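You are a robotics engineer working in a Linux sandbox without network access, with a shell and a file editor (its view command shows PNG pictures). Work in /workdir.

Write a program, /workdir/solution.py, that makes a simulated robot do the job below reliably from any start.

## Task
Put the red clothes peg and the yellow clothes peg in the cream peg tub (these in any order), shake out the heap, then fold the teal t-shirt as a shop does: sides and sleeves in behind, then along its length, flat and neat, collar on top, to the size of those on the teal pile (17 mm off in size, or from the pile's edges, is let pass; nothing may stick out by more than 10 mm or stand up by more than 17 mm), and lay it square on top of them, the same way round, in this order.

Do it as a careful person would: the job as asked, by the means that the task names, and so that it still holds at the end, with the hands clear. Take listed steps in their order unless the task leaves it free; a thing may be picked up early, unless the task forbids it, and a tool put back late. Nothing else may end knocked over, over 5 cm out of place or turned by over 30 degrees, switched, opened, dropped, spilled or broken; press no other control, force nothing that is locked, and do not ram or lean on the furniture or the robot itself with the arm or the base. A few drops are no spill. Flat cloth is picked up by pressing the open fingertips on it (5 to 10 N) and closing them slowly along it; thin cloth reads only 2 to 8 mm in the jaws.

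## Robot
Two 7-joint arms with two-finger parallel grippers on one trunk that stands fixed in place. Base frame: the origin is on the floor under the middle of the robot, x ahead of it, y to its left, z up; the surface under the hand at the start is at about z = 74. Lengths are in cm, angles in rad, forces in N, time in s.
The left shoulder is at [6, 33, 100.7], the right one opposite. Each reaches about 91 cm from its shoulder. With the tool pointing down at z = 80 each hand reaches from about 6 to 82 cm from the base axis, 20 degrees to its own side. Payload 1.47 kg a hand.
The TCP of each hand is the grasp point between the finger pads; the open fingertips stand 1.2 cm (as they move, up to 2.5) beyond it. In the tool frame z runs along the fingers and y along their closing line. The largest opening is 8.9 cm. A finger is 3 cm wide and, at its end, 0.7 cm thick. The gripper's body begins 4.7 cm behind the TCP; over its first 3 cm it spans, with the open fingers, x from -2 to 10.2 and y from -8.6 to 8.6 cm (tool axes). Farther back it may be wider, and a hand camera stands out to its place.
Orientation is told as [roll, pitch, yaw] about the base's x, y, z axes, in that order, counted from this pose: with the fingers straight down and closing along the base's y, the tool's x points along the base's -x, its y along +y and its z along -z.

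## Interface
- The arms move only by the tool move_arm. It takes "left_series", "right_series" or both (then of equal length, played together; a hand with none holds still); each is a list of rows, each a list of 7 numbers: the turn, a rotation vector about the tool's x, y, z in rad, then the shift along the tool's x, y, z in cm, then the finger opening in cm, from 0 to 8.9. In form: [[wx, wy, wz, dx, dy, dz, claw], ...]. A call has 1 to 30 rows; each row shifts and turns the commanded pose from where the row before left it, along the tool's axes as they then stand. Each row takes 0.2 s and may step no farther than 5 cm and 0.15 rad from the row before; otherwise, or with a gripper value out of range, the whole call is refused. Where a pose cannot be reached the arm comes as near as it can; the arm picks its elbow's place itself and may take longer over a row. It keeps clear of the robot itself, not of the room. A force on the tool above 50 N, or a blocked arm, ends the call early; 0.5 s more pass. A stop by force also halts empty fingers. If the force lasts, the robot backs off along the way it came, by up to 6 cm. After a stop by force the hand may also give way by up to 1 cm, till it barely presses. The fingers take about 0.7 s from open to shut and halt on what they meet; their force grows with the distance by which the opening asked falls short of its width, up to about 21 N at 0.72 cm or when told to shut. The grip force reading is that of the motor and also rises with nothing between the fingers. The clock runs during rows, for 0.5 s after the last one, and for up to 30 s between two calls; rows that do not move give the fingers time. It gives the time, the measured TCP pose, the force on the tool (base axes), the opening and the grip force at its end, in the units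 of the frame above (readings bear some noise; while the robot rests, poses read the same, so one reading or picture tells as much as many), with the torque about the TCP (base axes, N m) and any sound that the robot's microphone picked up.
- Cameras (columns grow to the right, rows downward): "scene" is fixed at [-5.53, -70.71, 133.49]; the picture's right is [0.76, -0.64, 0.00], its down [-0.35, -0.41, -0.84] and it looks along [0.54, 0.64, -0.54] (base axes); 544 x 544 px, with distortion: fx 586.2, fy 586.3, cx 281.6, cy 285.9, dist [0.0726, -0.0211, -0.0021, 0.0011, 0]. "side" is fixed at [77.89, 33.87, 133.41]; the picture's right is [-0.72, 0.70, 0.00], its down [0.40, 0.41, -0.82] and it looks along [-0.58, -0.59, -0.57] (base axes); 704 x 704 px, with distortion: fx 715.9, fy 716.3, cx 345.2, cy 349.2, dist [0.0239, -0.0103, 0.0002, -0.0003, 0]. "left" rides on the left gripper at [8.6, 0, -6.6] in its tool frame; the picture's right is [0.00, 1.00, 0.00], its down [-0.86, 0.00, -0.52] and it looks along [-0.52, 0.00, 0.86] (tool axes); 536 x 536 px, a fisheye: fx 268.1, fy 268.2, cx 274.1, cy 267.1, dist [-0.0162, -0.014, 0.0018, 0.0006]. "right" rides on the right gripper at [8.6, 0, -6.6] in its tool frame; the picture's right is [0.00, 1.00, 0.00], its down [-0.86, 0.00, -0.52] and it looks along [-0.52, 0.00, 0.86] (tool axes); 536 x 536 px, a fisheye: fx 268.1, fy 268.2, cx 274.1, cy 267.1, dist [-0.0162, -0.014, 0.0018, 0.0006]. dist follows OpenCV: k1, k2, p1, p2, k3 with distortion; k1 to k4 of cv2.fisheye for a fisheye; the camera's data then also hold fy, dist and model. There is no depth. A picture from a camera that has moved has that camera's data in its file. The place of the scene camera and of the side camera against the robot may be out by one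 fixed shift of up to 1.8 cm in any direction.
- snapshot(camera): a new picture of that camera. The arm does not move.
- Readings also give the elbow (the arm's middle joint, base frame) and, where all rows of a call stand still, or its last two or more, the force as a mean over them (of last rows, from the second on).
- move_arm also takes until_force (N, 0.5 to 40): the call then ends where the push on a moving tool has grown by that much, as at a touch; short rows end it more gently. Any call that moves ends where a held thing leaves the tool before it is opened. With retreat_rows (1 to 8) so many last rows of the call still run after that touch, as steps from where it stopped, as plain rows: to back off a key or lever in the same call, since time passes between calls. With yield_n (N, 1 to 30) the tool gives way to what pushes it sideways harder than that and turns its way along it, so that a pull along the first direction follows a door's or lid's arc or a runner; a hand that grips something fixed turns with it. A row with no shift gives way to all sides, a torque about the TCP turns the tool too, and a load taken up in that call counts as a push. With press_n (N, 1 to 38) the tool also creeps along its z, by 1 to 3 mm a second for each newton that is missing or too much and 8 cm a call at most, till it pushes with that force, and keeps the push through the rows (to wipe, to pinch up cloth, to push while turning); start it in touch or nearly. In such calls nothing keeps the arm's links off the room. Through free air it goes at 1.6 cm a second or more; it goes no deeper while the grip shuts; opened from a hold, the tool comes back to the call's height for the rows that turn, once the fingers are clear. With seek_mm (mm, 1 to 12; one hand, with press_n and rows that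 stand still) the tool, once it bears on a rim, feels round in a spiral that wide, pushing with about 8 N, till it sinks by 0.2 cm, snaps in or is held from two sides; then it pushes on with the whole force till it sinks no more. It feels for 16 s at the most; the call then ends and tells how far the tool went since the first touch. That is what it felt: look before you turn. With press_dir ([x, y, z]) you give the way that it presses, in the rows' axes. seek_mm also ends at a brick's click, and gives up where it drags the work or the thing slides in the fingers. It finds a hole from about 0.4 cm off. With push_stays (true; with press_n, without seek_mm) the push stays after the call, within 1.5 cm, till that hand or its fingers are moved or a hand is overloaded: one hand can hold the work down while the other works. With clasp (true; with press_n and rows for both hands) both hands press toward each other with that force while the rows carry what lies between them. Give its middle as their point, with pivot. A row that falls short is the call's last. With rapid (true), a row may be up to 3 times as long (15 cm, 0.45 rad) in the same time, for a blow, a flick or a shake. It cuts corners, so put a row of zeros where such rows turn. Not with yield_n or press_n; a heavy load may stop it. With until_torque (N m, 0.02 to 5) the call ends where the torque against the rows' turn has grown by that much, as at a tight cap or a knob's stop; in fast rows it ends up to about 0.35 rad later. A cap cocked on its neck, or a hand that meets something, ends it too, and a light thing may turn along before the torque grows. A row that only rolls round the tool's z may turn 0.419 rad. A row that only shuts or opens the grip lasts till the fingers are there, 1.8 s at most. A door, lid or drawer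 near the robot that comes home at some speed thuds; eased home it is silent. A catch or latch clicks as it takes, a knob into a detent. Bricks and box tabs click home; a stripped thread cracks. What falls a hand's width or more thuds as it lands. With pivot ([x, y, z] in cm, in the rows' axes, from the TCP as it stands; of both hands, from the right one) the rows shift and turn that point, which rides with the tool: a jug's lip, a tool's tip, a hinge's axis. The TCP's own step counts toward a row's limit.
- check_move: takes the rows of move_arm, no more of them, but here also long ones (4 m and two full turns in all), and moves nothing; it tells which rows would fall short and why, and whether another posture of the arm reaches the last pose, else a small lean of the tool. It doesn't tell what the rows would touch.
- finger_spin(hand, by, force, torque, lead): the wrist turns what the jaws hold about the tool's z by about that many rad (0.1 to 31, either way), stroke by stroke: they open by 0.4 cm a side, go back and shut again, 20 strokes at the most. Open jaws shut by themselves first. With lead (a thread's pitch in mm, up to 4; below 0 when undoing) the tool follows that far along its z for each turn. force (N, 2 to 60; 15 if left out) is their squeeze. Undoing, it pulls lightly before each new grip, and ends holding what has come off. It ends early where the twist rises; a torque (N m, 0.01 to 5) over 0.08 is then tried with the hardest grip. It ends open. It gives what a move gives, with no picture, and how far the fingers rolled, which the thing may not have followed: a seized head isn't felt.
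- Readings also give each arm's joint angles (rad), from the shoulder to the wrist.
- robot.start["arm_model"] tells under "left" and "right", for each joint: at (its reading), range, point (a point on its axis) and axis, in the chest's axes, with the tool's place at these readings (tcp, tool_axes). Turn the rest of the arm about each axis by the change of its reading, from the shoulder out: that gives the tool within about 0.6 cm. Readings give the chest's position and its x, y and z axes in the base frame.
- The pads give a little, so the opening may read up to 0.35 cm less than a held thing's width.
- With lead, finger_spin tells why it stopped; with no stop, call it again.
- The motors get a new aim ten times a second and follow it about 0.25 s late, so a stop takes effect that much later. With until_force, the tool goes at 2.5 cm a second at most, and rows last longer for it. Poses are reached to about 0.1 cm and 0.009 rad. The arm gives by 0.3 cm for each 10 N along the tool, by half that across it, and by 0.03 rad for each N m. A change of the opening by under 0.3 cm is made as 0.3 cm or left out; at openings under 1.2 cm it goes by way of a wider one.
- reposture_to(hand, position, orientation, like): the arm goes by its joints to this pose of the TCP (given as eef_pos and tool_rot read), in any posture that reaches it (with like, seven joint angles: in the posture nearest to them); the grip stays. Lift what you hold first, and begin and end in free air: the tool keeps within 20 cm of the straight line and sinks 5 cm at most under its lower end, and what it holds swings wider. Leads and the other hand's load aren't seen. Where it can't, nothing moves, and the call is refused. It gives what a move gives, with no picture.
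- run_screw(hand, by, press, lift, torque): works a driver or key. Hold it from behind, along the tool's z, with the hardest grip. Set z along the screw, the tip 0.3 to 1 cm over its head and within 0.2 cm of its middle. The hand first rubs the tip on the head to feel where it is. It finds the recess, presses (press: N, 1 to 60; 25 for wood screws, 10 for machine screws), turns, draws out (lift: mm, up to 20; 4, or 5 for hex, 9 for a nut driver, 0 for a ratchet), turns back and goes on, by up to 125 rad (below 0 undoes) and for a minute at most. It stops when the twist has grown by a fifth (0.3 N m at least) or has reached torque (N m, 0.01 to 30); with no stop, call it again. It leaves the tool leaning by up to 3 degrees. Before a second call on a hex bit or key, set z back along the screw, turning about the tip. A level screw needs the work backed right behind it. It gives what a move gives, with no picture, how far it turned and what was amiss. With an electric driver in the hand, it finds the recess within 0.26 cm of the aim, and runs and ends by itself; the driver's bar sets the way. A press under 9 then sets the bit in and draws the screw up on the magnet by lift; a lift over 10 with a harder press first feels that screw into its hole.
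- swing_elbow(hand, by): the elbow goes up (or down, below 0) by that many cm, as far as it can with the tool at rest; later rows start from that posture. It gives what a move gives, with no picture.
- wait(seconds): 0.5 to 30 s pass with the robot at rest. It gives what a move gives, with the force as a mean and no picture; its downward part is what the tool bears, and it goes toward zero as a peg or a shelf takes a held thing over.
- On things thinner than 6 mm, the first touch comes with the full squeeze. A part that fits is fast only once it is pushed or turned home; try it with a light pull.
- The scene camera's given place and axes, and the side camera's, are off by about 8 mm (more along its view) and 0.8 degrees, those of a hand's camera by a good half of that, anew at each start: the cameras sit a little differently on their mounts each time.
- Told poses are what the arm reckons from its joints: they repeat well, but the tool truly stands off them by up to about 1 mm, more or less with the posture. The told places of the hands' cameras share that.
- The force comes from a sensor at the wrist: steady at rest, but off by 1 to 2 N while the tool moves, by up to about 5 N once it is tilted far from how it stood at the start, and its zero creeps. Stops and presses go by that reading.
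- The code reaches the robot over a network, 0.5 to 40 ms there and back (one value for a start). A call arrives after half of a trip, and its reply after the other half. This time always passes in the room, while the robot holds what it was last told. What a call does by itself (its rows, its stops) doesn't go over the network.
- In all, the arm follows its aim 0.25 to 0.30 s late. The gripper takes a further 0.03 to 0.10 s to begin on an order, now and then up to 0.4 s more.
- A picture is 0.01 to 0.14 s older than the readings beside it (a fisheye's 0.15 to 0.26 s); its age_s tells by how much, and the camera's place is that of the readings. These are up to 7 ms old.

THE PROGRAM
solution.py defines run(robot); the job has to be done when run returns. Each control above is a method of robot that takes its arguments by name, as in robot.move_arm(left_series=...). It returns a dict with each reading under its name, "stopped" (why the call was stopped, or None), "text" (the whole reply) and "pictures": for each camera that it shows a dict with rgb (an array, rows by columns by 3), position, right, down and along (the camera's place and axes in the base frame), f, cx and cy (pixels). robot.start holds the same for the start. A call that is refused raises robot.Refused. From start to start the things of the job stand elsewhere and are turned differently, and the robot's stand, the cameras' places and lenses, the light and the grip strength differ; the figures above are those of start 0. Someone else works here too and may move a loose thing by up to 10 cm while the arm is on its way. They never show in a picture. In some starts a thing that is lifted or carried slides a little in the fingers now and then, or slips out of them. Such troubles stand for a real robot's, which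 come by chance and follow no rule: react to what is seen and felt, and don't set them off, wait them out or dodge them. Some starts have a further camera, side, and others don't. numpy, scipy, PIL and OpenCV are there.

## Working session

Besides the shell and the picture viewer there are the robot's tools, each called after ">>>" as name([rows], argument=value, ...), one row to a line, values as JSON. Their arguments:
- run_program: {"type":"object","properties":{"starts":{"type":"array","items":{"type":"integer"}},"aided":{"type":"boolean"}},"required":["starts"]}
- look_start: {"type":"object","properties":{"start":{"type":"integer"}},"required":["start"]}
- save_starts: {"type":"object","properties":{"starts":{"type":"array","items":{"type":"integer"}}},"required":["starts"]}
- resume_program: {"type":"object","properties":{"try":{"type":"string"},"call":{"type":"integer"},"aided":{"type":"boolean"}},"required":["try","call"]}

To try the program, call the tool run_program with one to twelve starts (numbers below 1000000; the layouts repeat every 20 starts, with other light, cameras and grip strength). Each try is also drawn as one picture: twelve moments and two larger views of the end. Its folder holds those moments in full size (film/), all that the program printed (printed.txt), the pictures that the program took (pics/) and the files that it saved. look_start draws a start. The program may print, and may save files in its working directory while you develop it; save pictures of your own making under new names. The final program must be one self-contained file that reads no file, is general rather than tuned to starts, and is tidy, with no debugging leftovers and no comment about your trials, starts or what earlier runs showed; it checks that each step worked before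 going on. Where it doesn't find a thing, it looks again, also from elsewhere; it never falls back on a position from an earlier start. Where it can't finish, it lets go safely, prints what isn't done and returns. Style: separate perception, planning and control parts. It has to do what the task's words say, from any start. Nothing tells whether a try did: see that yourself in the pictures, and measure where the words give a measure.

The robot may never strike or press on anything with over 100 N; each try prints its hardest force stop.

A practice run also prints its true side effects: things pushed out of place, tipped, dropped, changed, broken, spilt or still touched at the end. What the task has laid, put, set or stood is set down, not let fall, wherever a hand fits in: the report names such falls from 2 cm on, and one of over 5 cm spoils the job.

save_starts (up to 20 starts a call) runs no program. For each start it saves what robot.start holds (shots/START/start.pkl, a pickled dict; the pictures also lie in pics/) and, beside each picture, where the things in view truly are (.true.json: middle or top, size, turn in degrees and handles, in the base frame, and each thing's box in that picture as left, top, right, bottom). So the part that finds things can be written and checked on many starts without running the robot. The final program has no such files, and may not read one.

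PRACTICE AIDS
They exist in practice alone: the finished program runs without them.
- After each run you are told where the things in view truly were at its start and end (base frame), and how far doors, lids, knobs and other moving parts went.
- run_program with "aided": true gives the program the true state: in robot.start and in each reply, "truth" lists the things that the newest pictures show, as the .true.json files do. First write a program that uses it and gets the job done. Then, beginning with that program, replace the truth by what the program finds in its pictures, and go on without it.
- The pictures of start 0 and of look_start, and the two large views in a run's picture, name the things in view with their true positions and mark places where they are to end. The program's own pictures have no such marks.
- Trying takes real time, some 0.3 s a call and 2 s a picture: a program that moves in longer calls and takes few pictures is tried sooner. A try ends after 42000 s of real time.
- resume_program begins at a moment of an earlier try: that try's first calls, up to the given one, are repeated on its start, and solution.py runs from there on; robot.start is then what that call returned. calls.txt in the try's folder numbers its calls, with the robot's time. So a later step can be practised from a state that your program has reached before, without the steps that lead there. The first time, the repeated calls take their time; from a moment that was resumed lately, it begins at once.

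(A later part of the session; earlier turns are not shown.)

```bash
cd /workdir && sed -n 84,125p runs/016_start13/log.txt | cut -c1-260; cat runs/016_start6/printed.txt | tail -5; grep -n -i -E "force on|50 N|stop" runs/016_start6/log.txt | cut -c1-300
```

```text
#65 snap right look_at_pile/look_at_board 
   > find_board Place(origin=array([ 40.19, -53.25]), angle=np.float64(-0.10816968620050214))
   > find_pile Pile(place=Place(origin=array([ 39.02, -59.62]), angle=-0.07982980700568892), length=np.float64(22.129297966686803), width=np.float64(18.28358474377645))
#66 t=106.6 rt=7 n=11 stack/push_board R[38.0, -73.6, 75.4] F[0.0, -0.3, -0.5] g8.72 e[24, -42, 123]  
#67 t=110.3 rt=28 n=16 stack/push_board R[44.0, -52.8, 75.5] F[-1.4, -3.9, 1.7] g8.76 e[20, -34, 127]  
#68 t=111.5 rt=12 n=3 stack/push_board R[43.9, -54.6, 91.4] F[-0.1, 0.0, -1.3] g8.72 e[9, -36, 130]  
#69 t=113.8 rt=5 n=8 look_at_pile/look_at_board L[42.0, 18.0, 111.9] F[-0.3, -0.4, -0.3] g8.72 e[3, 34, 130] R[37.6, -53.1, 105.4] F[0.5, 0.4, -0.2] g8.72 e[-3, -41, 128]  
#70 snap right look_at_pile/look_at_board 
   > find_board Place(origin=array([ 45.65, -34.34]), angle=np.float64(-0.10900408314548815))
   > find_pile Pile(place=Place(origin=array([ 44.33, -40.54]), angle=-0.10134629082170103), length=np.float64(21.80027582112496), width=np.float64(18.37303775946622))
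#71 t=116.7 rt=6 n=6 _fake_look/look_at_shirt L[45.0, 6.9, 112.0] F[-0.2, 0.1, -0.3] g8.72 e[10, 30, 130] R[45.1, -19.3, 111.9] F[0.6, -0.1, -0.6] g8.72 e[6, -35, 130]  
#72 t=117.4 rt=2 reposture left [0.379, -0.016, 0.208, 1.62, 0.003, 1.536, 0.588] -> [0.379, -0.016, 0.208, 1.62, 0.003, 1.536, 0.588] [9.9, 30.31, 130.09] [0.   0.   0.01]
#73 t=119.3 rt=4 reposture right [0.691, -0.211, -0.307, 1.817, -0.063, 1.529, 0.394] -> [0.351, -0.201, -0.012, 1.819, -0.002, 1.527, 0.339] [5.29, -33.29, 130.49] [-0.02 -0.04  0.02]
#74 snap left _fake_look/look_at_shirt 
#75 snap right _fake_look/look_at_shirt 
   !! Mishap ('the shirt does not lie where it should',) ['stack']
#76 t=122.1 rt=30 n=10 put_board_back/push_board R[47.8, -13.8, 76.0] F[-4.7, 0.0, 14.1] g9.0 e[20, -27, 127]  
#77 t=125.9 rt=226 n=16 put_board_back/push_board R[42.6, -35.0, 75.6] F[2.2, 7.2, 13.6] g8.76 e[15, -33, 129]  
#78 t=127.1 rt=38 n=3 put_board_back/push_board R[41.7, -33.5, 90.5] F[0.2, -0.6, -1.0] g8.72 e[2, -34, 130] stopped in row 3 (right hand): the held thing left the tool; the commanded pose is now the 
#79 t=129.0 rt=10 n=7 put_board_back/look_at_board L[42.0, 18.0, 111.9] F[0.0, 0.1, -0.3] g8.72 e[3, 34, 130] R[43.0, -34.3, 105.4] F[0.5, 0.3, -0.2] g8.72 e[0, -32, 130]  
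#80 snap right put_board_back/look_at_board 
   > find_board Place(origin=array([ 42.57, -53.78]), angle=np.float64(-0.03880633411663846))
Traceback (most recent call last):
  File "solution.py", line 1333, in run
    try: main(Proxy(robot))
         ~~~~^^^^^^^^^^^^^^
  File "solution.py", line 1399, in main
    try: job.stack(seen, shirt)
         ~~~~~~~~~^^^^^^^^^^^^^
  File "solution.py", line 1214, in stack
    packet = packet_frame(self.look_at_shirt(), shirt)
  File "solution.py", line 1311, in g
    r = f(*a, **k); log('   >', name, show(r, *a)); return r
  File "solution.py", line 814, in packet_frame
    crease, collar = seen.extent(shirt, 0, -6, 6)
                     ~~~~~~~~~~~^^^^^^^^^^^^^^^^^
  File "solution.py", line 487, in extent
    raise Mishap("the shirt does not lie where it should")
<run_path>.Mishap: the shirt does not lie where it should

END 1006
23:#20 t=21.2 rt=7 n=7 lay_by_hem/take_up L[27.6, 12.7, 76.4] F[0.2, -0.5, 0.9] g0.0 e[5, 28, 130] R[27.6, -16.6, 76.4] F[-0.9, 0.1, 1.7] g0.0 e[1, -27, 129] press_n=6 stopped in row 7 (left hand): the force on the tool passed its limit at 50 N (the readings stops so far: 1, the hardest at 50 N
24:#21 t=25.2 rt=11 n=13 lay_by_hem/take_up L[16.1, 12.6, 121.0] F[0.1, 0.1, -0.2] g0.0 e[-12, 33, 124] R[16.0, -16.6, 121.0] F[0.1, 0.1, 0.0] g0.0 e[-14, -31, 122]  stops so far: 1, the hardest at 50 N
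25:#22 t=29.4 rt=12 n=18 _lay_down/lay_down L[66.0, 12.8, 77.3] F[0.1, 0.2, 0.2] g0.0 e[31, 30, 117] R[66.0, -16.7, 77.3] F[0.0, -0.1, -0.1] g0.0 e[30, -33, 118]  stops so far: 1, the hardest at 50 N
26:#23 t=31.6 rt=8 n=8 _lay_down/lay_down L[71.2, 12.7, 85.2] F[0.2, -0.1, 0.2] g2.48 e[32, 28, 115] R[71.3, -16.7, 85.3] F[0.4, -0.4, 0.4] g2.48 e[32, -31, 116]  stops so far: 1, the hardest at 50 N
27:#24 t=34.0 rt=9 n=9 _fake_look/look_at_shirt L[45.0, 10.9, 111.9] F[0.5, 0.1, -0.1] g8.72 e[7, 30, 130] R[45.0, -15.0, 112.0] F[-0.3, 0.0, 0.1] g8.76 e[5, -29, 130]  stops so far: 1, the hardest at 50 N
34:#29 t=38.8 rt=7 n=10 turn_round/take_up L[67.6, 12.7, 77.0] F[0.0, 0.0, 0.5] g3.44 e[32, 31, 115] R[67.6, -16.5, 77.0] F[0.4, -0.1, -0.7] g3.4 e[31, -30, 117]  stops so far: 1, the hardest at 50 N
35:#30 t=40.7 rt=6 n=7 turn_round/take_up L[66.2, 12.8, 76.4] F[0.8, 0.5, 3.2] g0.0 e[31, 31, 116] R[66.2, -16.4, 76.4] F[1.8, -0.4, 2.8] g0.0 e[30, -30, 118] press_n=6  stops so far: 1, the hardest at 50 N
36:#31 t=44.5 rt=13 n=16 turn_round/take_up L[32.3, -6.0, 116.6] F[0.2, 0.1, 0.0] g0.0 e[10, 28, 130] R[61.1, -6.3, 116.4] F[0.6, 0.1, -0.7] g0.0 e[23, -29, 125]  stops so far: 1, the hardest at 50 N
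45:#32 t=47.7 rt=11 n=13 _lay_down/lay_down L[32.5, 6.1, 77.3] F[0.4, 0.0, -0.1] g0.0 e[13, 29, 129] R[61.6, 6.0, 77.5] F[0.4, -0.4, 0.0] g0.0 e[31, -22, 112]  stops so far: 1, the hardest at 50 N
46:#33 t=50.0 rt=6 n=8 _lay_down/lay_down L[32.5, 11.2, 85.3] F[0.0, 0.0, -0.2] g2.52 e[1, 30, 130] R[61.5, 11.4, 85.2] F[-0.1, 0.2, 0.1] g2.52 e[30, -17, 109]  stops so far: 1, the hardest at 50 N
47:#34 t=52.0 rt=5 n=7 _fake_look/look_at_shirt L[45.1, 11.0, 112.0] F[0.1, 0.0, -0.3] g8.88 e[8, 31, 130] R[44.9, -15.1, 111.8] F[0.2, 0.2, -0.1] g8.88 e[5, -30, 130]  stops so far: 1, the hardest at 50 N
52:#39 t=55.9 rt=9 n=7 lay_by_hem/take_up L[61.6, 7.6, 76.9] F[0.3, 0.2, 0.0] g3.4 e[30, 28, 118] R[32.2, 7.5, 77.0] F[0.4, 0.1, -0.2] g3.4 e[21, -24, 125]  stops so far: 1, the hardest at 50 N
53:#40 t=57.8 rt=7 n=7 lay_by_hem/take_up L[61.6, 6.2, 76.4] F[-0.2, 2.1, 4.3] g0.0 e[30, 28, 118] R[32.2, 6.2, 76.4] F[-0.3, 2.3, 3.7] g0.0 e[21, -25, 125] press_n=6  stops so far: 1, the hardest at 50 N
54:#41 t=62.0 rt=16 n=18 lay_by_hem/take_up L[16.0, 12.7, 121.2] F[0.0, 0.1, -0.1] g0.0 e[-13, 31, 123] R[16.0, -16.7, 121.2] F[0.3, 0.2, -0.2] g0.0 e[-8, -43, 125]  stops so far: 1, the hardest at 50 N
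55:#42 t=66.2 rt=21 n=18 _lay_down/lay_down L[65.9, 12.7, 77.2] F[0.0, -0.1, 0.3] g0.0 e[31, 31, 117] R[66.0, -16.7, 77.3] F[0.1, 0.0, 0.0] g0.0 e[28, -25, 119]  stops so far: 1, the hardest at 50 N
56:#43 t=68.5 rt=9 n=8 _lay_down/lay_down L[71.1, 12.7, 85.2] F[-0.7, 0.3, 0.0] g2.48 e[32, 30, 114] R[71.3, -16.8, 85.3] F[-0.1, -0.3, 0.5] g2.52 e[30, -26, 116]  stops so far: 1, the hardest at 50 N
57:#44 t=70.9 rt=11 n=9 _fake_look/look_at_shirt L[45.1, 11.0, 112.0] F[0.3, 0.3, -0.1] g8.72 e[7, 29, 130] R[45.0, -15.0, 112.0] F[-0.1, -0.2, -0.2] g8.68 e[7, -34, 130]  stops so far: 1, the hardest at 50 N
63:#48 t=75.0 rt=9 n=8 fold_over L[66.2, 13.8, 77.0] F[0.1, -0.1, 0.0] g2.96 e[32, 34, 116] R[36.2, 19.8, 76.9] F[0.4, -0.1, 0.2] g3.04 e[24, -17, 118]  stops so far: 1, the hardest at 50 N
64:#49 t=77.0 rt=10 n=7 fold_over L[66.2, 12.7, 76.4] F[0.1, 3.6, 5.9] g0.0 e[32, 33, 115] R[36.2, 18.7, 76.4] F[0.2, 1.6, 3.8] g0.0 e[24, -17, 118] press_n=6  stops so far: 1, the hardest at 50 N
65:#50 t=79.8 rt=14 n=11 fold_over L[66.2, 1.7, 77.4] F[-0.1, 0.1, 0.1] g0.0 e[32, 22, 108] R[36.1, -4.8, 77.3] F[1.1, 1.8, 0.2] g0.0 e[23, -43, 123]  stops so far: 1, the hardest at 50 N
66:#51 t=82.1 rt=9 n=8 fold_over L[66.2, -4.0, 85.6] F[0.0, 0.3, -0.1] g2.48 e[32, 21, 110] R[36.0, -9.6, 85.6] F[0.0, -0.1, 0.0] g2.48 e[12, -38, 129]  stops so far: 1, the hardest at 50 N
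67:#52 t=83.8 rt=8 n=6 _fake_look/look_at_shirt L[45.1, 11.0, 112.0] F[0.4, 0.2, -0.3] g8.88 e[7, 29, 130] R[44.9, -15.0, 111.9] F[-0.1, -0.1, -0.2] g8.88 e[12, -41, 129]  stops so far: 1, the hardest at 50 N
72:#56 t=88.9 rt=10 n=8 fold_over L[36.0, -23.8, 77.1] F[0.3, 0.0, 0.0] g3.0 e[26, 15, 114] R[66.3, -17.7, 77.0] F[-0.1, -0.1, 0.0] g3.0 e[30, -31, 118]  stops so far: 1, the hardest at 50 N
73:#57 t=90.8 rt=10 n=7 fold_over L[36.0, -22.7, 76.4] F[0.7, -2.7, 4.5] g0.0 e[26, 16, 115] R[66.3, -16.6, 76.4] F[-0.8, -3.0, 5.5] g0.0 e[30, -31, 118] press_n=6  stops so far: 1, the hardest at 50 N
74:#58 t=93.6 rt=15 n=11 fold_over L[35.9, 0.7, 77.7] F[0.5, 0.0, -0.6] g0.0 e[25, 40, 122] R[66.2, -5.6, 77.4] F[0.2, -0.5, 0.0] g0.0 e[31, -22, 113]  stops so far: 1, the hardest at 50 N
75:#59 t=95.9 rt=11 n=8 fold_over L[35.8, 5.5, 86.2] F[0.1, 0.3, -0.2] g2.52 e[16, 38, 128] R[66.2, 0.1, 85.6] F[0.2, -0.3, -0.1] g2.48 e[30, -23, 114]  stops so far: 1, the hardest at 50 N
76:#60 t=97.7 rt=7 n=6 _fake_look/look_at_shirt L[45.1, 10.9, 112.0] F[0.1, 0.1, -0.3] g8.88 e[16, 40, 128] R[44.9, -15.0, 112.0] F[0.0, -0.2, -0.1] g8.88 e[6, -31, 130]  stops so far: 1, the hardest at 50 N
82:#65 t=103.5 rt=10 n=10 fold_over L[67.6, 4.2, 77.0] F[-0.1, -0.2, 0.4] g3.24 e[32, 24, 113] R[67.6, -8.4, 76.9] F[0.2, -0.3, 0.2] g3.16 e[32, -26, 114]  stops so far: 1, the hardest at 50 N
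83:#66 t=105.5 rt=10 n=7 fold_over L[66.2, 4.2, 76.4] F[0.8, 0.2, 2.6] g0.0 e[31, 25, 114] R[66.4, -8.4, 76.4] F[2.9, 0.3, 4.6] g0.0 e[31, -26, 116] press_n=6  stops so far: 1, the hardest at 50 N
88:#67 t=109.1 rt=19 n=15 fold_over L[25.4, 4.1, 78.8] F[0.1, -0.1, -0.3] g0.0 e[0, 26, 129] R[25.5, -8.4, 78.6] F[0.8, -0.3, -0.6] g0.0 e[-2, -29, 129]  stops so far: 1, the hardest at 50 N
89:#68 t=111.4 rt=9 n=8 fold_over L[20.1, 4.1, 86.8] F[0.4, 0.0, -0.3] g2.48 e[-4, 34, 129] R[20.2, -8.4, 86.9] F[-0.1, -0.2, 0.2] g2.48 e[-4, -39, 128]  stops so far: 1, the hardest at 50 N
90:#69 t=113.9 rt=8 n=9 _fake_look/look_at_shirt L[45.1, 11.2, 112.0] F[0.0, 0.0, -0.1] g8.72 e[8, 32, 130] R[45.0, -15.0, 112.0] F[0.0, -0.3, 0.1] g8.76 e[7, -34, 130]  stops so far: 1, the hardest at 50 N
95:#74 t=119.4 rt=6 n=5 look_at_pile/look_at_board L[42.0, 18.0, 112.0] F[0.2, 0.0, -0.2] g8.72 e[2, 31, 130] R[40.7, -46.9, 105.4] F[-0.1, 0.1, 0.0] g8.76 e[1, -32, 130]  stops so far: 1, the hardest at 50 N
99:#76 t=122.5 rt=7 n=11 stack/push_board R[41.0, -67.3, 75.4] F[0.2, 0.0, 0.0] g8.76 e[19, -43, 125]  stops so far: 1, the hardest at 50 N
100:#77 t=125.3 rt=11 n=11 stack/push_board R[45.3, -52.8, 75.6] F[-0.6, -3.4, 1.4] g8.76 e[19, -38, 127]  stops so far: 1, the hardest at 50 N
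101:#78 t=127.2 rt=5 n=3 stack/push_board R[44.9, -54.7, 91.4] F[0.4, -0.2, 0.3] g8.76 e[10, -35, 130]  stops so far: 1, the hardest at 50 N
102:#79 t=129.6 rt=7 n=9 look_at_pile/look_at_board L[42.1, 18.0, 111.9] F[0.3, 0.1, -0.1] g8.72 e[2, 30, 130] R[40.7, -46.9, 105.4] F[0.3, -0.1, 0.2] g8.76 e[0, -33, 130]  stops so far: 1, the hardest at 50 N
106:#81 t=132.3 rt=6 n=5 _fake_look/look_at_shirt L[45.0, 11.0, 112.0] F[0.2, 0.1, -0.2] g8.72 e[8, 30, 130] R[45.2, -15.0, 111.9] F[0.0, -0.3, -0.1] g8.76 e[6, -32, 130]  stops so far: 1, the hardest at 50 N
112:#86 t=137.7 rt=8 n=11 stack L[45.7, 12.0, 86.0] F[0.0, 0.1, -0.1] g5.0 e[14, 31, 129] R[42.6, -0.4, 86.0] F[0.1, -0.2, 0.4] g5.0 e[18, -30, 128]  stops so far: 1, the hardest at 50 N
113:#87 t=139.7 rt=5 n=7 stack L[43.3, 12.6, 86.0] F[0.3, 0.1, -0.1] g0.0 e[11, 31, 130] R[40.3, 0.2, 86.0] F[0.5, -0.4, 0.0] g0.0 e[17, -29, 128]  stops so far: 1, the hardest at 50 N
114:#88 t=141.8 rt=8 n=8 stack L[33.7, 15.0, 113.9] F[0.4, 0.3, -0.3] g0.0 e[-5, 29, 128] R[30.6, 2.6, 113.9] F[0.5, -0.2, -0.2] g0.0 e[3, -29, 130]  stops so far: 1, the hardest at 50 N
115:#89 t=147.0 rt=16 n=23 stack L[58.9, -34.2, 103.6] F[0.2, 0.1, -0.8] g0.0 e[26, 15, 113] R[57.6, -48.6, 104.2] F[1.1, -0.3, -0.5] g0.0 e[8, -34, 130]  stops so far: 1, the hardest at 50 N
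116:#90 t=150.7 rt=11 n=15 stack L[36.7, -33.0, 82.5] F[0.3, 0.4, -0.6] g0.0 e[17, 10, 116] R[35.4, -46.2, 82.7] F[0.9, -0.7, -0.4] g0.0 e[-1, -33, 130]  stops so far: 1, the hardest at 50 N
117:#91 t=152.6 rt=5 n=6 stack L[36.4, -32.9, 93.1] F[0.2, 0.2, -0.4] g4.96 e[17, 11, 117] R[34.9, -46.3, 93.0] F[1.0, -0.2, 0.1] g4.96 e[-4, -27, 128]  stops so far: 1, the hardest at 50 N
118:#92 t=155.0 rt=5 n=9 look_at_pile/look_at_board L[42.0, 18.0, 112.0] F[0.1, 0.2, -0.2] g8.88 e[3, 34, 130] R[45.0, -34.4, 105.4] F[0.2, -0.2, 0.2] g8.88 e[2, -32, 130]  stops so far: 1, the hardest at 50 N
122:#94 t=157.9 rt=10 n=10 put_board_back/push_board R[49.8, -14.1, 75.4] F[0.5, -0.3, 0.4] g8.88 e[22, -29, 126]  stops so far: 1, the hardest at 50 N
123:#95 t=160.6 rt=14 n=11 put_board_back/push_board R[45.7, -28.9, 75.5] F[0.6, 2.4, 1.5] g8.88 e[17, -33, 128]  stops so far: 1, the hardest at 50 N
124:#96 t=161.9 rt=4 n=3 put_board_back/push_board R[45.8, -26.8, 91.4] F[0.5, -0.6, 0.4] g8.88 e[6, -32, 130]  stops so far: 1, the hardest at 50 N
125:#97 t=163.9 rt=6 n=7 put_board_back/look_at_board L[42.0, 18.0, 112.0] F[0.1, 0.2, 0.0] g8.88 e[3, 34, 130] R[44.7, -34.6, 105.4] F[0.4, -0.1, 0.3] g8.88 e[2, -31, 130]  stops so far: 1, the hardest at 50 N
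```

```bash
cd /workdir && sed -n 20,24p runs/016_start6/log.txt; grep -n "" runs/016_start6/calls.txt | sed -n 18,23p | cut -c1-900; grep -h "50 N\|passed its limit" runs/015_*/log.txt | grep -v "stops so far: [0-9], the hardest at 50 N$" | cut -c1-330 | head -20
```

```text
   > lying ('UP', 'hem', 31.8, array([25.95, -1.95]), -3.142)
   > hands_would_cross ('HEM', [array([28.  , 12.75]), array([ 28.  , -16.65])])
#19 t=19.3 rt=8 n=10 lay_by_hem/take_up L[26.3, 12.8, 76.9] F[0.1, 0.2, -0.1] g3.36 e[3, 28, 130] R[26.3, -16.7, 77.0] F[0.2, 0.0, -0.1] g3.36 e[-1, -27, 129]  
#20 t=21.2 rt=7 n=7 lay_by_hem/take_up L[27.6, 12.7, 76.4] F[0.2, -0.5, 0.9] g0.0 e[5, 28, 130] R[27.6, -16.6, 76.4] F[-0.9, 0.1, 1.7] g0.0 e[1, -27, 129] press_n=6 stopped in row 7 (left hand): the force on the tool passed its limit at 50 N (the readings stops so far: 1, the hardest at 50 N
#21 t=25.2 rt=11 n=13 lay_by_hem/take_up L[16.1, 12.6, 121.0] F[0.1, 0.1, -0.2] g0.0 e[-12, 33, 124] R[16.0, -16.6, 121.0] F[0.1, 0.1, 0.0] g0.0 e[-14, -31, 122]  stops so far: 1, the hardest at 50 N
18:18 16.0 s snapshot
19:19 19.3 s move_arm
20:20 21.2 s move_arm
21:21 25.2 s move_arm
22:22 29.4 s move_arm
23:23 31.6 s move_arm
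#205 t=327.0 rt=16 n=7 lay_by_hem/take_up L[39.4, 1.2, 84.3] F[-0.4, 0.2, -1.0] g6.08 R[54.3, -0.7, 81.4] F[1.8, 0.2, 0.0] g6.12 stopped in row 4 (right hand): the force on the tool passed its limit at 65 N (the reading left hand out of reach, approached as far as the arm can: row 3 (row 3: the arm would meet the other arm; shor
```

```bash
cd /workdir && grep -h "press_n" runs/015_*/log.txt | awk '{print}' | grep -c . ; grep -h "press_n" runs/015_*/log.txt | grep -c "stopped in"; grep -h "stopped in" runs/015_*/log.txt | grep -v "until_force" | cut -c1-330 | head -30; nproc; free -g
```

```text
126
0
#205 t=327.0 rt=16 n=7 lay_by_hem/take_up L[39.4, 1.2, 84.3] F[-0.4, 0.2, -1.0] g6.08 R[54.3, -0.7, 81.4] F[1.8, 0.2, 0.0] g6.12 stopped in row 4 (right hand): the force on the tool passed its limit at 65 N (the reading left hand out of reach, approached as far as the arm can: row 3 (row 3: the arm would meet the other arm; shor
2
               total        used        free      shared  buff/cache   available
Mem:               3           0           3           0           0           3
Swap:              0           0           0
```

```bash
cd /workdir && cat dev/zs.py dev/fin.py dev/cmp.py dev/tvs.py mk.sh dev/mock.py dev/ed.py; python dev/zs.py 015 2>&1 | cut -c1-250 | head -30
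```

```text
import sys,re
for s in sys.argv[2:]:
    o=[]
    for l in open(f'runs/{sys.argv[1]}_start{s}/log.txt'):
        m=re.match(r"#(\d+) snap right (\S*) .*'lies_open': ([\d.]+), 'top_z': ([\d.]+)",l)
        if m: o.append(f"{m[1]}:{m[2].split('/')[0][:5]} {m[4]}")
    print(s,' | '.join(o[-11:]))
"""fin.py run starts... : pile before/after + outside view"""
exec(open('/workdir/dev/tvs.py').read().split("if __name__")[0])
run=sys.argv[1]; ims=[]
for s in sys.argv[2:]:
    d=f'runs/{run}_start{s}'
    fs=[f for f in sorted(glob.glob(d+'/v*_right.pkl')) if 'stack' in pk(f)['where'] and 'look_at_shirt' not in pk(f)['where']]
    P,p=pic(fs[-1]); T=p.get('truth') or []
    pile=[t for t in T if 'folded' in t['name'] and t['centre'][2]>77.3]
    if pile: c=np.array(pile[0]['centre'][:2]); a=np.radians(pile[0]['yaw']+90)
    else:
        Q,q=pic(fs[-2]); pl=find_pile(Q,Place(*q['board'])).place; c,a=pl
    fr=Place(c,a); res=.06
    u,v=np.meshgrid(np.arange(16,-16,-res),np.arange(16,-16,-res),indexing='ij'); w=fr.world(np.stack([u,v],-1))
    im=cv2.remap(P.rgb,P.pixels(np.dstack([w,np.full_like(u,80.0)])).astype(np.float32),None,cv2.INTER_CUBIC)[...,::-1].copy()
    im=enh(im,130/np.median(P.rgb[P.usable()>0].max(-1)))
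    q=lambda x,y:(int((16-y)/res),int((16-x)/res))
    cv2.rectangle(im,q(11.45,9.45),q(-11.45,-9.45),(0,0,255),1)
    cv2.putText(im,f'{run}_{s}',(3,22),0,.8,(0,0,0),2); ims.append(im)
    for t in T:
        if t['name']=='teal t-shirt': print(s,'corners',fr.local(np.array(t['corners'])[:,:2]).round(1).tolist(),'top',t['top_z'],'mid',fr.local(t['centre'][:2]),t['centre'][2],'neck',fr.local(t['neck'][:2]),'hem',fr.local(np.array(t['own_corners'])[:2,:2]).round(1).tolist())
mont(ims,size=520,cols=4 if len(ims)>6 else 3)
"""cmp.py run starts: pile before and after, same frame, both at true height"""
exec(open('/workdir/dev/tvs.py').read().split("if __name__")[0])
run=sys.argv[1]; ims=[]
for s in sys.argv[2:]:
    d=f'runs/{run}_start{s}'
    fs=[f for f in sorted(glob.glob(d+'/v*_right.pkl')) if 'stack' in pk(f)['where'] and 'look_at_shirt' not in pk(f)['where']]
    for f,z in ((fs[1],78.6),(fs[-1],81.0)):
        P,p=pic(f); T=p.get('truth') or []
        pile=[t for t in T if 'folded' in t['name'] and t['centre'][2]>77.3]
        if pile: c=np.array(pile[0]['centre'][:2]); a=np.radians(pile[0]['yaw']+90)
        fr=Place(c,a); res=.06
        u,v=np.meshgrid(np.arange(16,-16,-res),np.arange(16,-16,-res),indexing='ij'); w=fr.world(np.stack([u,v],-1))
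        im=cv2.remap(P.rgb,P.pixels(np.dstack([w,np.full_like(u,z)])).astype(np.float32),None,cv2.INTER_CUBIC)[...,::-1].copy()
        im=enh(im,130/np.median(P.rgb[P.usable()>0].max(-1)))
        q=lambda x,y:(int((16-y)/res),int((16-x)/res))
        cv2.rectangle(im,q(11.45,9.45),q(-11.45,-9.45),(0,0,255),1)
        cv2.putText(im,f'{run}_{s}',(3,22),0,.8,(0,0,0),2); ims.append(im)
mont(ims,size=450,cols=4)
"""tvs.py size cols run/start:n ...  top views (n = number of the right snap; left is n-1)"""
exec(open('/workdir/dev/load.py').read())
def pic(f):
    p=pk(f); return Picture(p,p['mount'],p['gap']),p
def top(P,z,box,res):
    x0,x1,y0,y1=box
    x,y=np.meshgrid(np.arange(x1,x0,-res),np.arange(y1,y0,-res),indexing='ij')
    px=P.pixels(np.stack([x,y,np.full_like(x,z)],-1)).astype(np.float32)
    return cv2.remap(P.rgb,px,None,cv2.INTER_CUBIC)[...,::-1].copy(), cv2.remap(P.usable(),px,None,cv2.INTER_NEAREST)>0, y
def enh(im,g=1.0):
    return np.clip(255*(im/255.*1.45*g)**0.9,0,255).astype(np.uint8)
def tv(d,n,box=(16,78,-34,28),res=.14,z=74.4,truth=True,label=None):
    R,p=pic(f'{d}/v{n:03d}_right.pkl'); im,ok,y=top(R,z,box,res)
    f=f'{d}/v{n-1:03d}_left.pkl'
    if os.path.exists(f):
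        Lp,_=pic(f); a,oka,_=top(Lp,z,box,res); use=(y>(Lp.position[1]+R.position[1])/2)&oka|~ok
        g=np.median(im[ok&oka],0)/np.median(a[ok&oka],0); im[use]=np.clip(a*g,0,255)[use]
    im=enh(im,130/np.median(im[ok].max(-1)))
    for t in (p.get('truth') or []) if truth else []:
        if t['name']=='teal t-shirt' and 'own_corners' in t:
            for q,c in zip(t['own_corners']+[t['neck']],[(0,0,255),(0,0,255),(255,0,255),(255,0,255),(255,255,255)]):
                cv2.circle(im,(int((box[3]-q[1])/res),int((box[1]-q[0])/res)),4,c,1)
    cv2.putText(im,label or f"{d.split('/')[-1].replace('start','')}:{n}",(3,18),0,0.65,(0,0,0),2)
    return im
if __name__=='__main__':
    ims=[]
    for a in sys.argv[3:]:
        r,s,ns=a.split(':')
        ims+=[tv(f'runs/{r}_start{s}',int(n)) for n in ns.split(',')]
    mont(ims,size=int(sys.argv[1]),cols=int(sys.argv[2]))
#!/bin/bash
# ./mk.sh            -> clean program;  ./mk.sh dev/x.py -> with dev wrapper and extras
if [ $# -eq 0 ]; then cat src/p*.py > solution.py; else cat src/p*.py dev/wrap.py "$@" > solution.py; fi
python -c "import ast;ast.parse(open('solution.py').read())"; wc -l solution.py
import os,sys,pickle,numpy as np
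from scipy.spatial.transform import Rotation as R
src=open('/workdir/solution.py').read()
class Refused(Exception): pass
class Mock:
    Refused=Refused
    def __init__(s):
        s.start=pickle.load(open('/workdir/shots/0/start.pkl','rb')); s.r={k:v for k,v in s.start.items() if k!='pictures'}; s.r['stopped']=None; s.r['text']=''
        s.pic={h:pickle.load(open(f'/workdir/runs/011_start0/v_t4_right.pkl' if h=='right' else '/workdir/runs/007_start0/v_flat_left.pkl','rb')) for h in ('left','right')}
        s.pic['right']=pickle.load(open('/workdir/runs/008_start1/v_b0_right.pkl','rb'))
    def move_arm(s,**k):
        D=np.diag([-1.,1,-1]); s.r=dict(s.r)
        for h in ('left','right'):
            rows=k.get(h+'_series')
            if rows is None: continue
            assert 1<=len(rows)<=30
            A=R.from_euler('xyz',s.r[h+'_tool_rot']).as_matrix()@D; p=np.array(s.r[h+'_eef_pos'])
            m=3 if k.get('rapid') else 1
            for r in rows:
                if np.linalg.norm(r[:3])>.15*m or np.linalg.norm(r[3:6])>5*m or not 0<=r[6]<=8.9: raise Refused(str(np.round(r,2)))
                p=p+A@r[3:6]; A=A@R.from_rotvec(r[:3]).as_matrix()
            s.r[h+'_eef_pos']=p.tolist(); s.r[h+'_tool_rot']=R.from_matrix(A@D).as_euler('xyz').tolist(); s.r[h+'_finger_gap']=round(max(r[6],.3),2)
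        s.r['time']=round(s.r['time']+.2*len(rows or k['left_series'])+.5,1)
        return s.r
    def reposture_to(s,**k): return s.r
    def check_move(s,**k): return dict(text='ok')
    def snapshot(s,camera): return dict(pictures={camera:s.pic[camera]})
for n in sys.argv[1:]:
    os.makedirs(f'/tmp/mock_start{n}',exist_ok=True); os.chdir(f'/tmp/mock_start{n}')
    g={}; exec(compile(src,'solution.py','exec'),g); g['calibrate_mount']=lambda s:np.zeros(6)
    g['run'](Mock())
def edit(f,*pairs):
    s=open(f).read()
    for p in pairs:
        if len(p)==2:
            assert s.count(p[0])==1,(f,p[0],s.count(p[0])); s=s.replace(*p)
        else:
            a=s.index(p[0]); b=s.index(p[1],a) if p[1] else len(s); s=s[:a]+p[2]+s[b:]
    open(f,'w').write(s)
```

```bash
cd /workdir && python - <<'E'
import pickle,glob
f=sorted(glob.glob('runs/015_start16/v*_right.pkl'))[-1]
d=pickle.load(open(f,'rb'))
for t in d['truth']: print(t)
E
cat runs/015_start16/printed.txt | tail; ls runs/015_start16 runs/015_start16/film
```

```text
{'name': 'red clothes peg', 'centre': [49.4, -33.3, 76.0], 'size': [1.7, 7.2, 1.6], 'yaw': -90.0, 'tilt': 0, 'foot_top_z': [75.2, 76.8]}
{'name': 'peg tub', 'top': [49.0, -35.1, 75.2], 'size': [8.9, 8.9], 'yaw': -89.0}
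{'name': 'yellow clothes peg', 'centre': [49.1, -36.5, 76.0], 'size': [1.7, 7.2, 1.6], 'yaw': -88.0, 'tilt': 0, 'foot_top_z': [75.2, 76.8]}
{'name': 'teal t-shirt', 'centre': [39.9, -53.0, 80.5], 'corners': [[30.3, -43.9, 80.5], [31.2, -62.6, 80.3], [51.1, -62.1, 80.5], [51.9, -45.6, 81.3]], 'top_z': 82.8, 'own_corners': [[49.2, -48.8, 80.0], [49.1, -60.4, 79.3], [41.6, -60.2, 80.5], [37.9, -47.7, 80.0]], 'lies_open': 0.29, 'neck': [51.7, -53.2, 79.1]}
{'name': 'cream peg tub', 'centre': [49.0, -35.1, 76.8], 'size': [9.5, 9.5, 4.0], 'yaw': -89.0, 'tilt': 0, 'foot_top_z': [74.8, 78.8]}
{'name': 'plywood shirt board', 'centre': [42.2, -46.7, 74.4], 'size': [34.0, 26.0, 0.8], 'yaw': -90.0, 'tilt': 0, 'foot_top_z': [74.0, 74.8]}
{'name': 'folded teal t-shirt', 'centre': [41.7, -53.3, 77.9], 'size': [18.9, 22.9, 2.1], 'yaw': -88.0, 'tilt': 0, 'foot_top_z': [76.9, 79.0]}
{'name': 'folded teal t-shirt', 'centre': [42.7, -52.9, 75.8], 'size': [18.9, 22.9, 2.1], 'yaw': -91.0, 'tilt': 0, 'foot_top_z': [74.6, 77.0]}
runs/015_start16:
calls.txt
film
film.png
log.txt
o050_look.jpg
o054_take_up.jpg
o056_shake_out.jpg
o058_shake_out.jpg
o060_shake_out.jpg
o062_shake_out.jpg
o066_look.jpg
o070_take_up.jpg
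o072_lay_down.jpg
o074_lay_down.jpg
o078_look.jpg
o082_take_up.jpg
o084_lay_down.jpg
o086_lay_down.jpg
o090_look.jpg
o094_take_up.jpg
o096_lay_down.jpg
o098_lay_down.jpg
o102_look.jpg
o106_take_up.jpg
o108_lay_down.jpg
o110_lay_down.jpg
o114_look.jpg
o118_fold_over.jpg
o120_fold_over.jpg
o124_look.jpg
o128_fold_over.jpg
o130_fold_over.jpg
o134_look.jpg
o138_fold_over.jpg
o140_fold_over.jpg
o144_look.jpg
o147_look.jpg
o153_look.jpg
o157_look.jpg
o161_stack.jpg
o163_stack.jpg
o165_stack.jpg
o167_stack.jpg
o170_look.jpg
pics
printed.txt
solution.py
v002_left.pkl
v003_right.pkl
v005_left.pkl
v006_right.pkl
v008_left.pkl
v009_right.pkl
v011_left.pkl
v012_right.pkl
v014_right.pkl
v016_right.pkl
v018_right.pkl
v023_right.pkl
v030_right.pkl
v032_right.pkl
v034_right.pkl
v039_right.pkl
v046_right.pkl
v048_left.pkl
v049_right.pkl
v064_left.pkl
v065_right.pkl
v076_left.pkl
v077_right.pkl
v088_left.pkl
v089_right.pkl
v100_left.pkl
v101_right.pkl
v112_left.pkl
v113_right.pkl
v122_left.pkl
v123_right.pkl
v132_left.pkl
v133_right.pkl
v142_left.pkl
v143_right.pkl
v146_right.pkl
v152_right.pkl
v155_left.pkl
v156_right.pkl
v169_right.pkl
v175_right.pkl

runs/015_start16/film:
00_0s.png
01_17s.png
02_36s.png
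03_47s.png
04_71s.png
05_88s.png
06_106s.png
07_129s.png
08_152s.png
09_171s.png
10_203s.png
11_235s.png
```

```bash
cd /workdir && python dev/zs.py 015 1 15 17 8 13 16; cp solution.py /tmp/sol016.py; python dev/fin.py 015 1 15 17 8 13 16
```

```text
1 153:turn_ 78.2 | 165:sprea 76.7 | 177:sprea 76.3 | 187:fold_ 77.0 | 197:fold_ 77.6 | 207:fold_ 78.0 | 210:look_ 78.0 | 216:look_ 78.0 | 220:stack 78.0 | 233:look_ 82.5 | 239:put_b 82.5
15 97:sprea 77.2 | 109:sprea 77.2 | 121:sprea 77.4 | 131:fold_ 78.1 | 141:fold_ 78.0 | 151:fold_ 77.7 | 154:look_ 77.7 | 160:look_ 77.7 | 164:stack 77.7 | 177:look_ 82.7 | 183:put_b 82.7
17 79:sprea 77.9 | 91:sprea 77.0 | 103:sprea 76.7 | 113:fold_ 77.2 | 123:fold_ 77.4 | 133:fold_ 77.8 | 136:look_ 77.8 | 142:look_ 77.8 | 146:stack 77.8 | 159:look_ 82.5 | 165:put_b 82.4
8 89:turn_ 78.3 | 101:sprea 77.8 | 113:sprea 76.1 | 123:fold_ 77.0 | 133:fold_ 77.5 | 143:fold_ 77.9 | 146:look_ 77.9 | 152:look_ 77.9 | 156:stack 77.9 | 169:look_ 82.7 | 175:put_b 82.7
13 89:turn_ 77.9 | 101:sprea 76.7 | 113:sprea 77.4 | 123:fold_ 78.2 | 133:fold_ 78.1 | 143:fold_ 79.0 | 146:look_ 79.0 | 152:look_ 79.0 | 156:stack 79.0 | 169:look_ 83.0 | 175:put_b 83.0
16 89:turn_ 79.0 | 101:sprea 77.7 | 113:sprea 77.3 | 123:fold_ 78.2 | 133:fold_ 78.2 | 143:fold_ 78.4 | 146:look_ 78.4 | 152:look_ 78.4 | 156:stack 78.4 | 169:look_ 82.8 | 175:put_b 82.8
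1 corners [[-11.6, -8.8], [8.5, -9.9], [9.9, 7.3], [-10.5, 9.9]] top 82.5 mid [-1.799 -0.12 ] 80.3 neck [ 9.845 -1.411] hem [[6.6, 5.1], [8.3, -6.2]]
15 corners [[-10.3, 10.4], [-11.8, -8.1], [7.5, -9.6], [9.6, 8.4]] top 82.7 mid [-1.925  0.578] 80.4 neck [ 9.298 -0.381] hem [[8.2, 7.6], [8.2, -6.2]]
17 corners [[-11.3, 10.0], [-11.0, -9.5], [8.4, -10.4], [7.8, 10.3]] top 82.5 mid [-1.893  0.166] 80.2 neck [ 9.273 -0.711] hem [[8.4, 9.3], [8.5, -9.6]]
8 corners [[-10.6, 10.5], [-10.2, -9.6], [9.1, -10.0], [8.2, 10.2]] top 82.7 mid [-1.167  0.662] 80.2 neck [10.238  0.465] hem [[7.5, 8.7], [9.1, -6.2]]
13 corners [[-10.9, -9.0], [8.5, -9.7], [8.7, 9.7], [-10.8, 10.4]] top 83.0 mid [-1.645  0.587] 80.5 neck [9.941 1.196] hem [[7.0, 4.1], [7.1, -6.8]]
16 corners [[-11.0, 9.9], [-10.8, -8.8], [9.2, -9.1], [10.6, 7.3]] top 82.8 mid [-1.785  0.463] 80.5 neck [10.101 -0.153] hem [[7.7, 4.2], [7.2, -7.4]]
```

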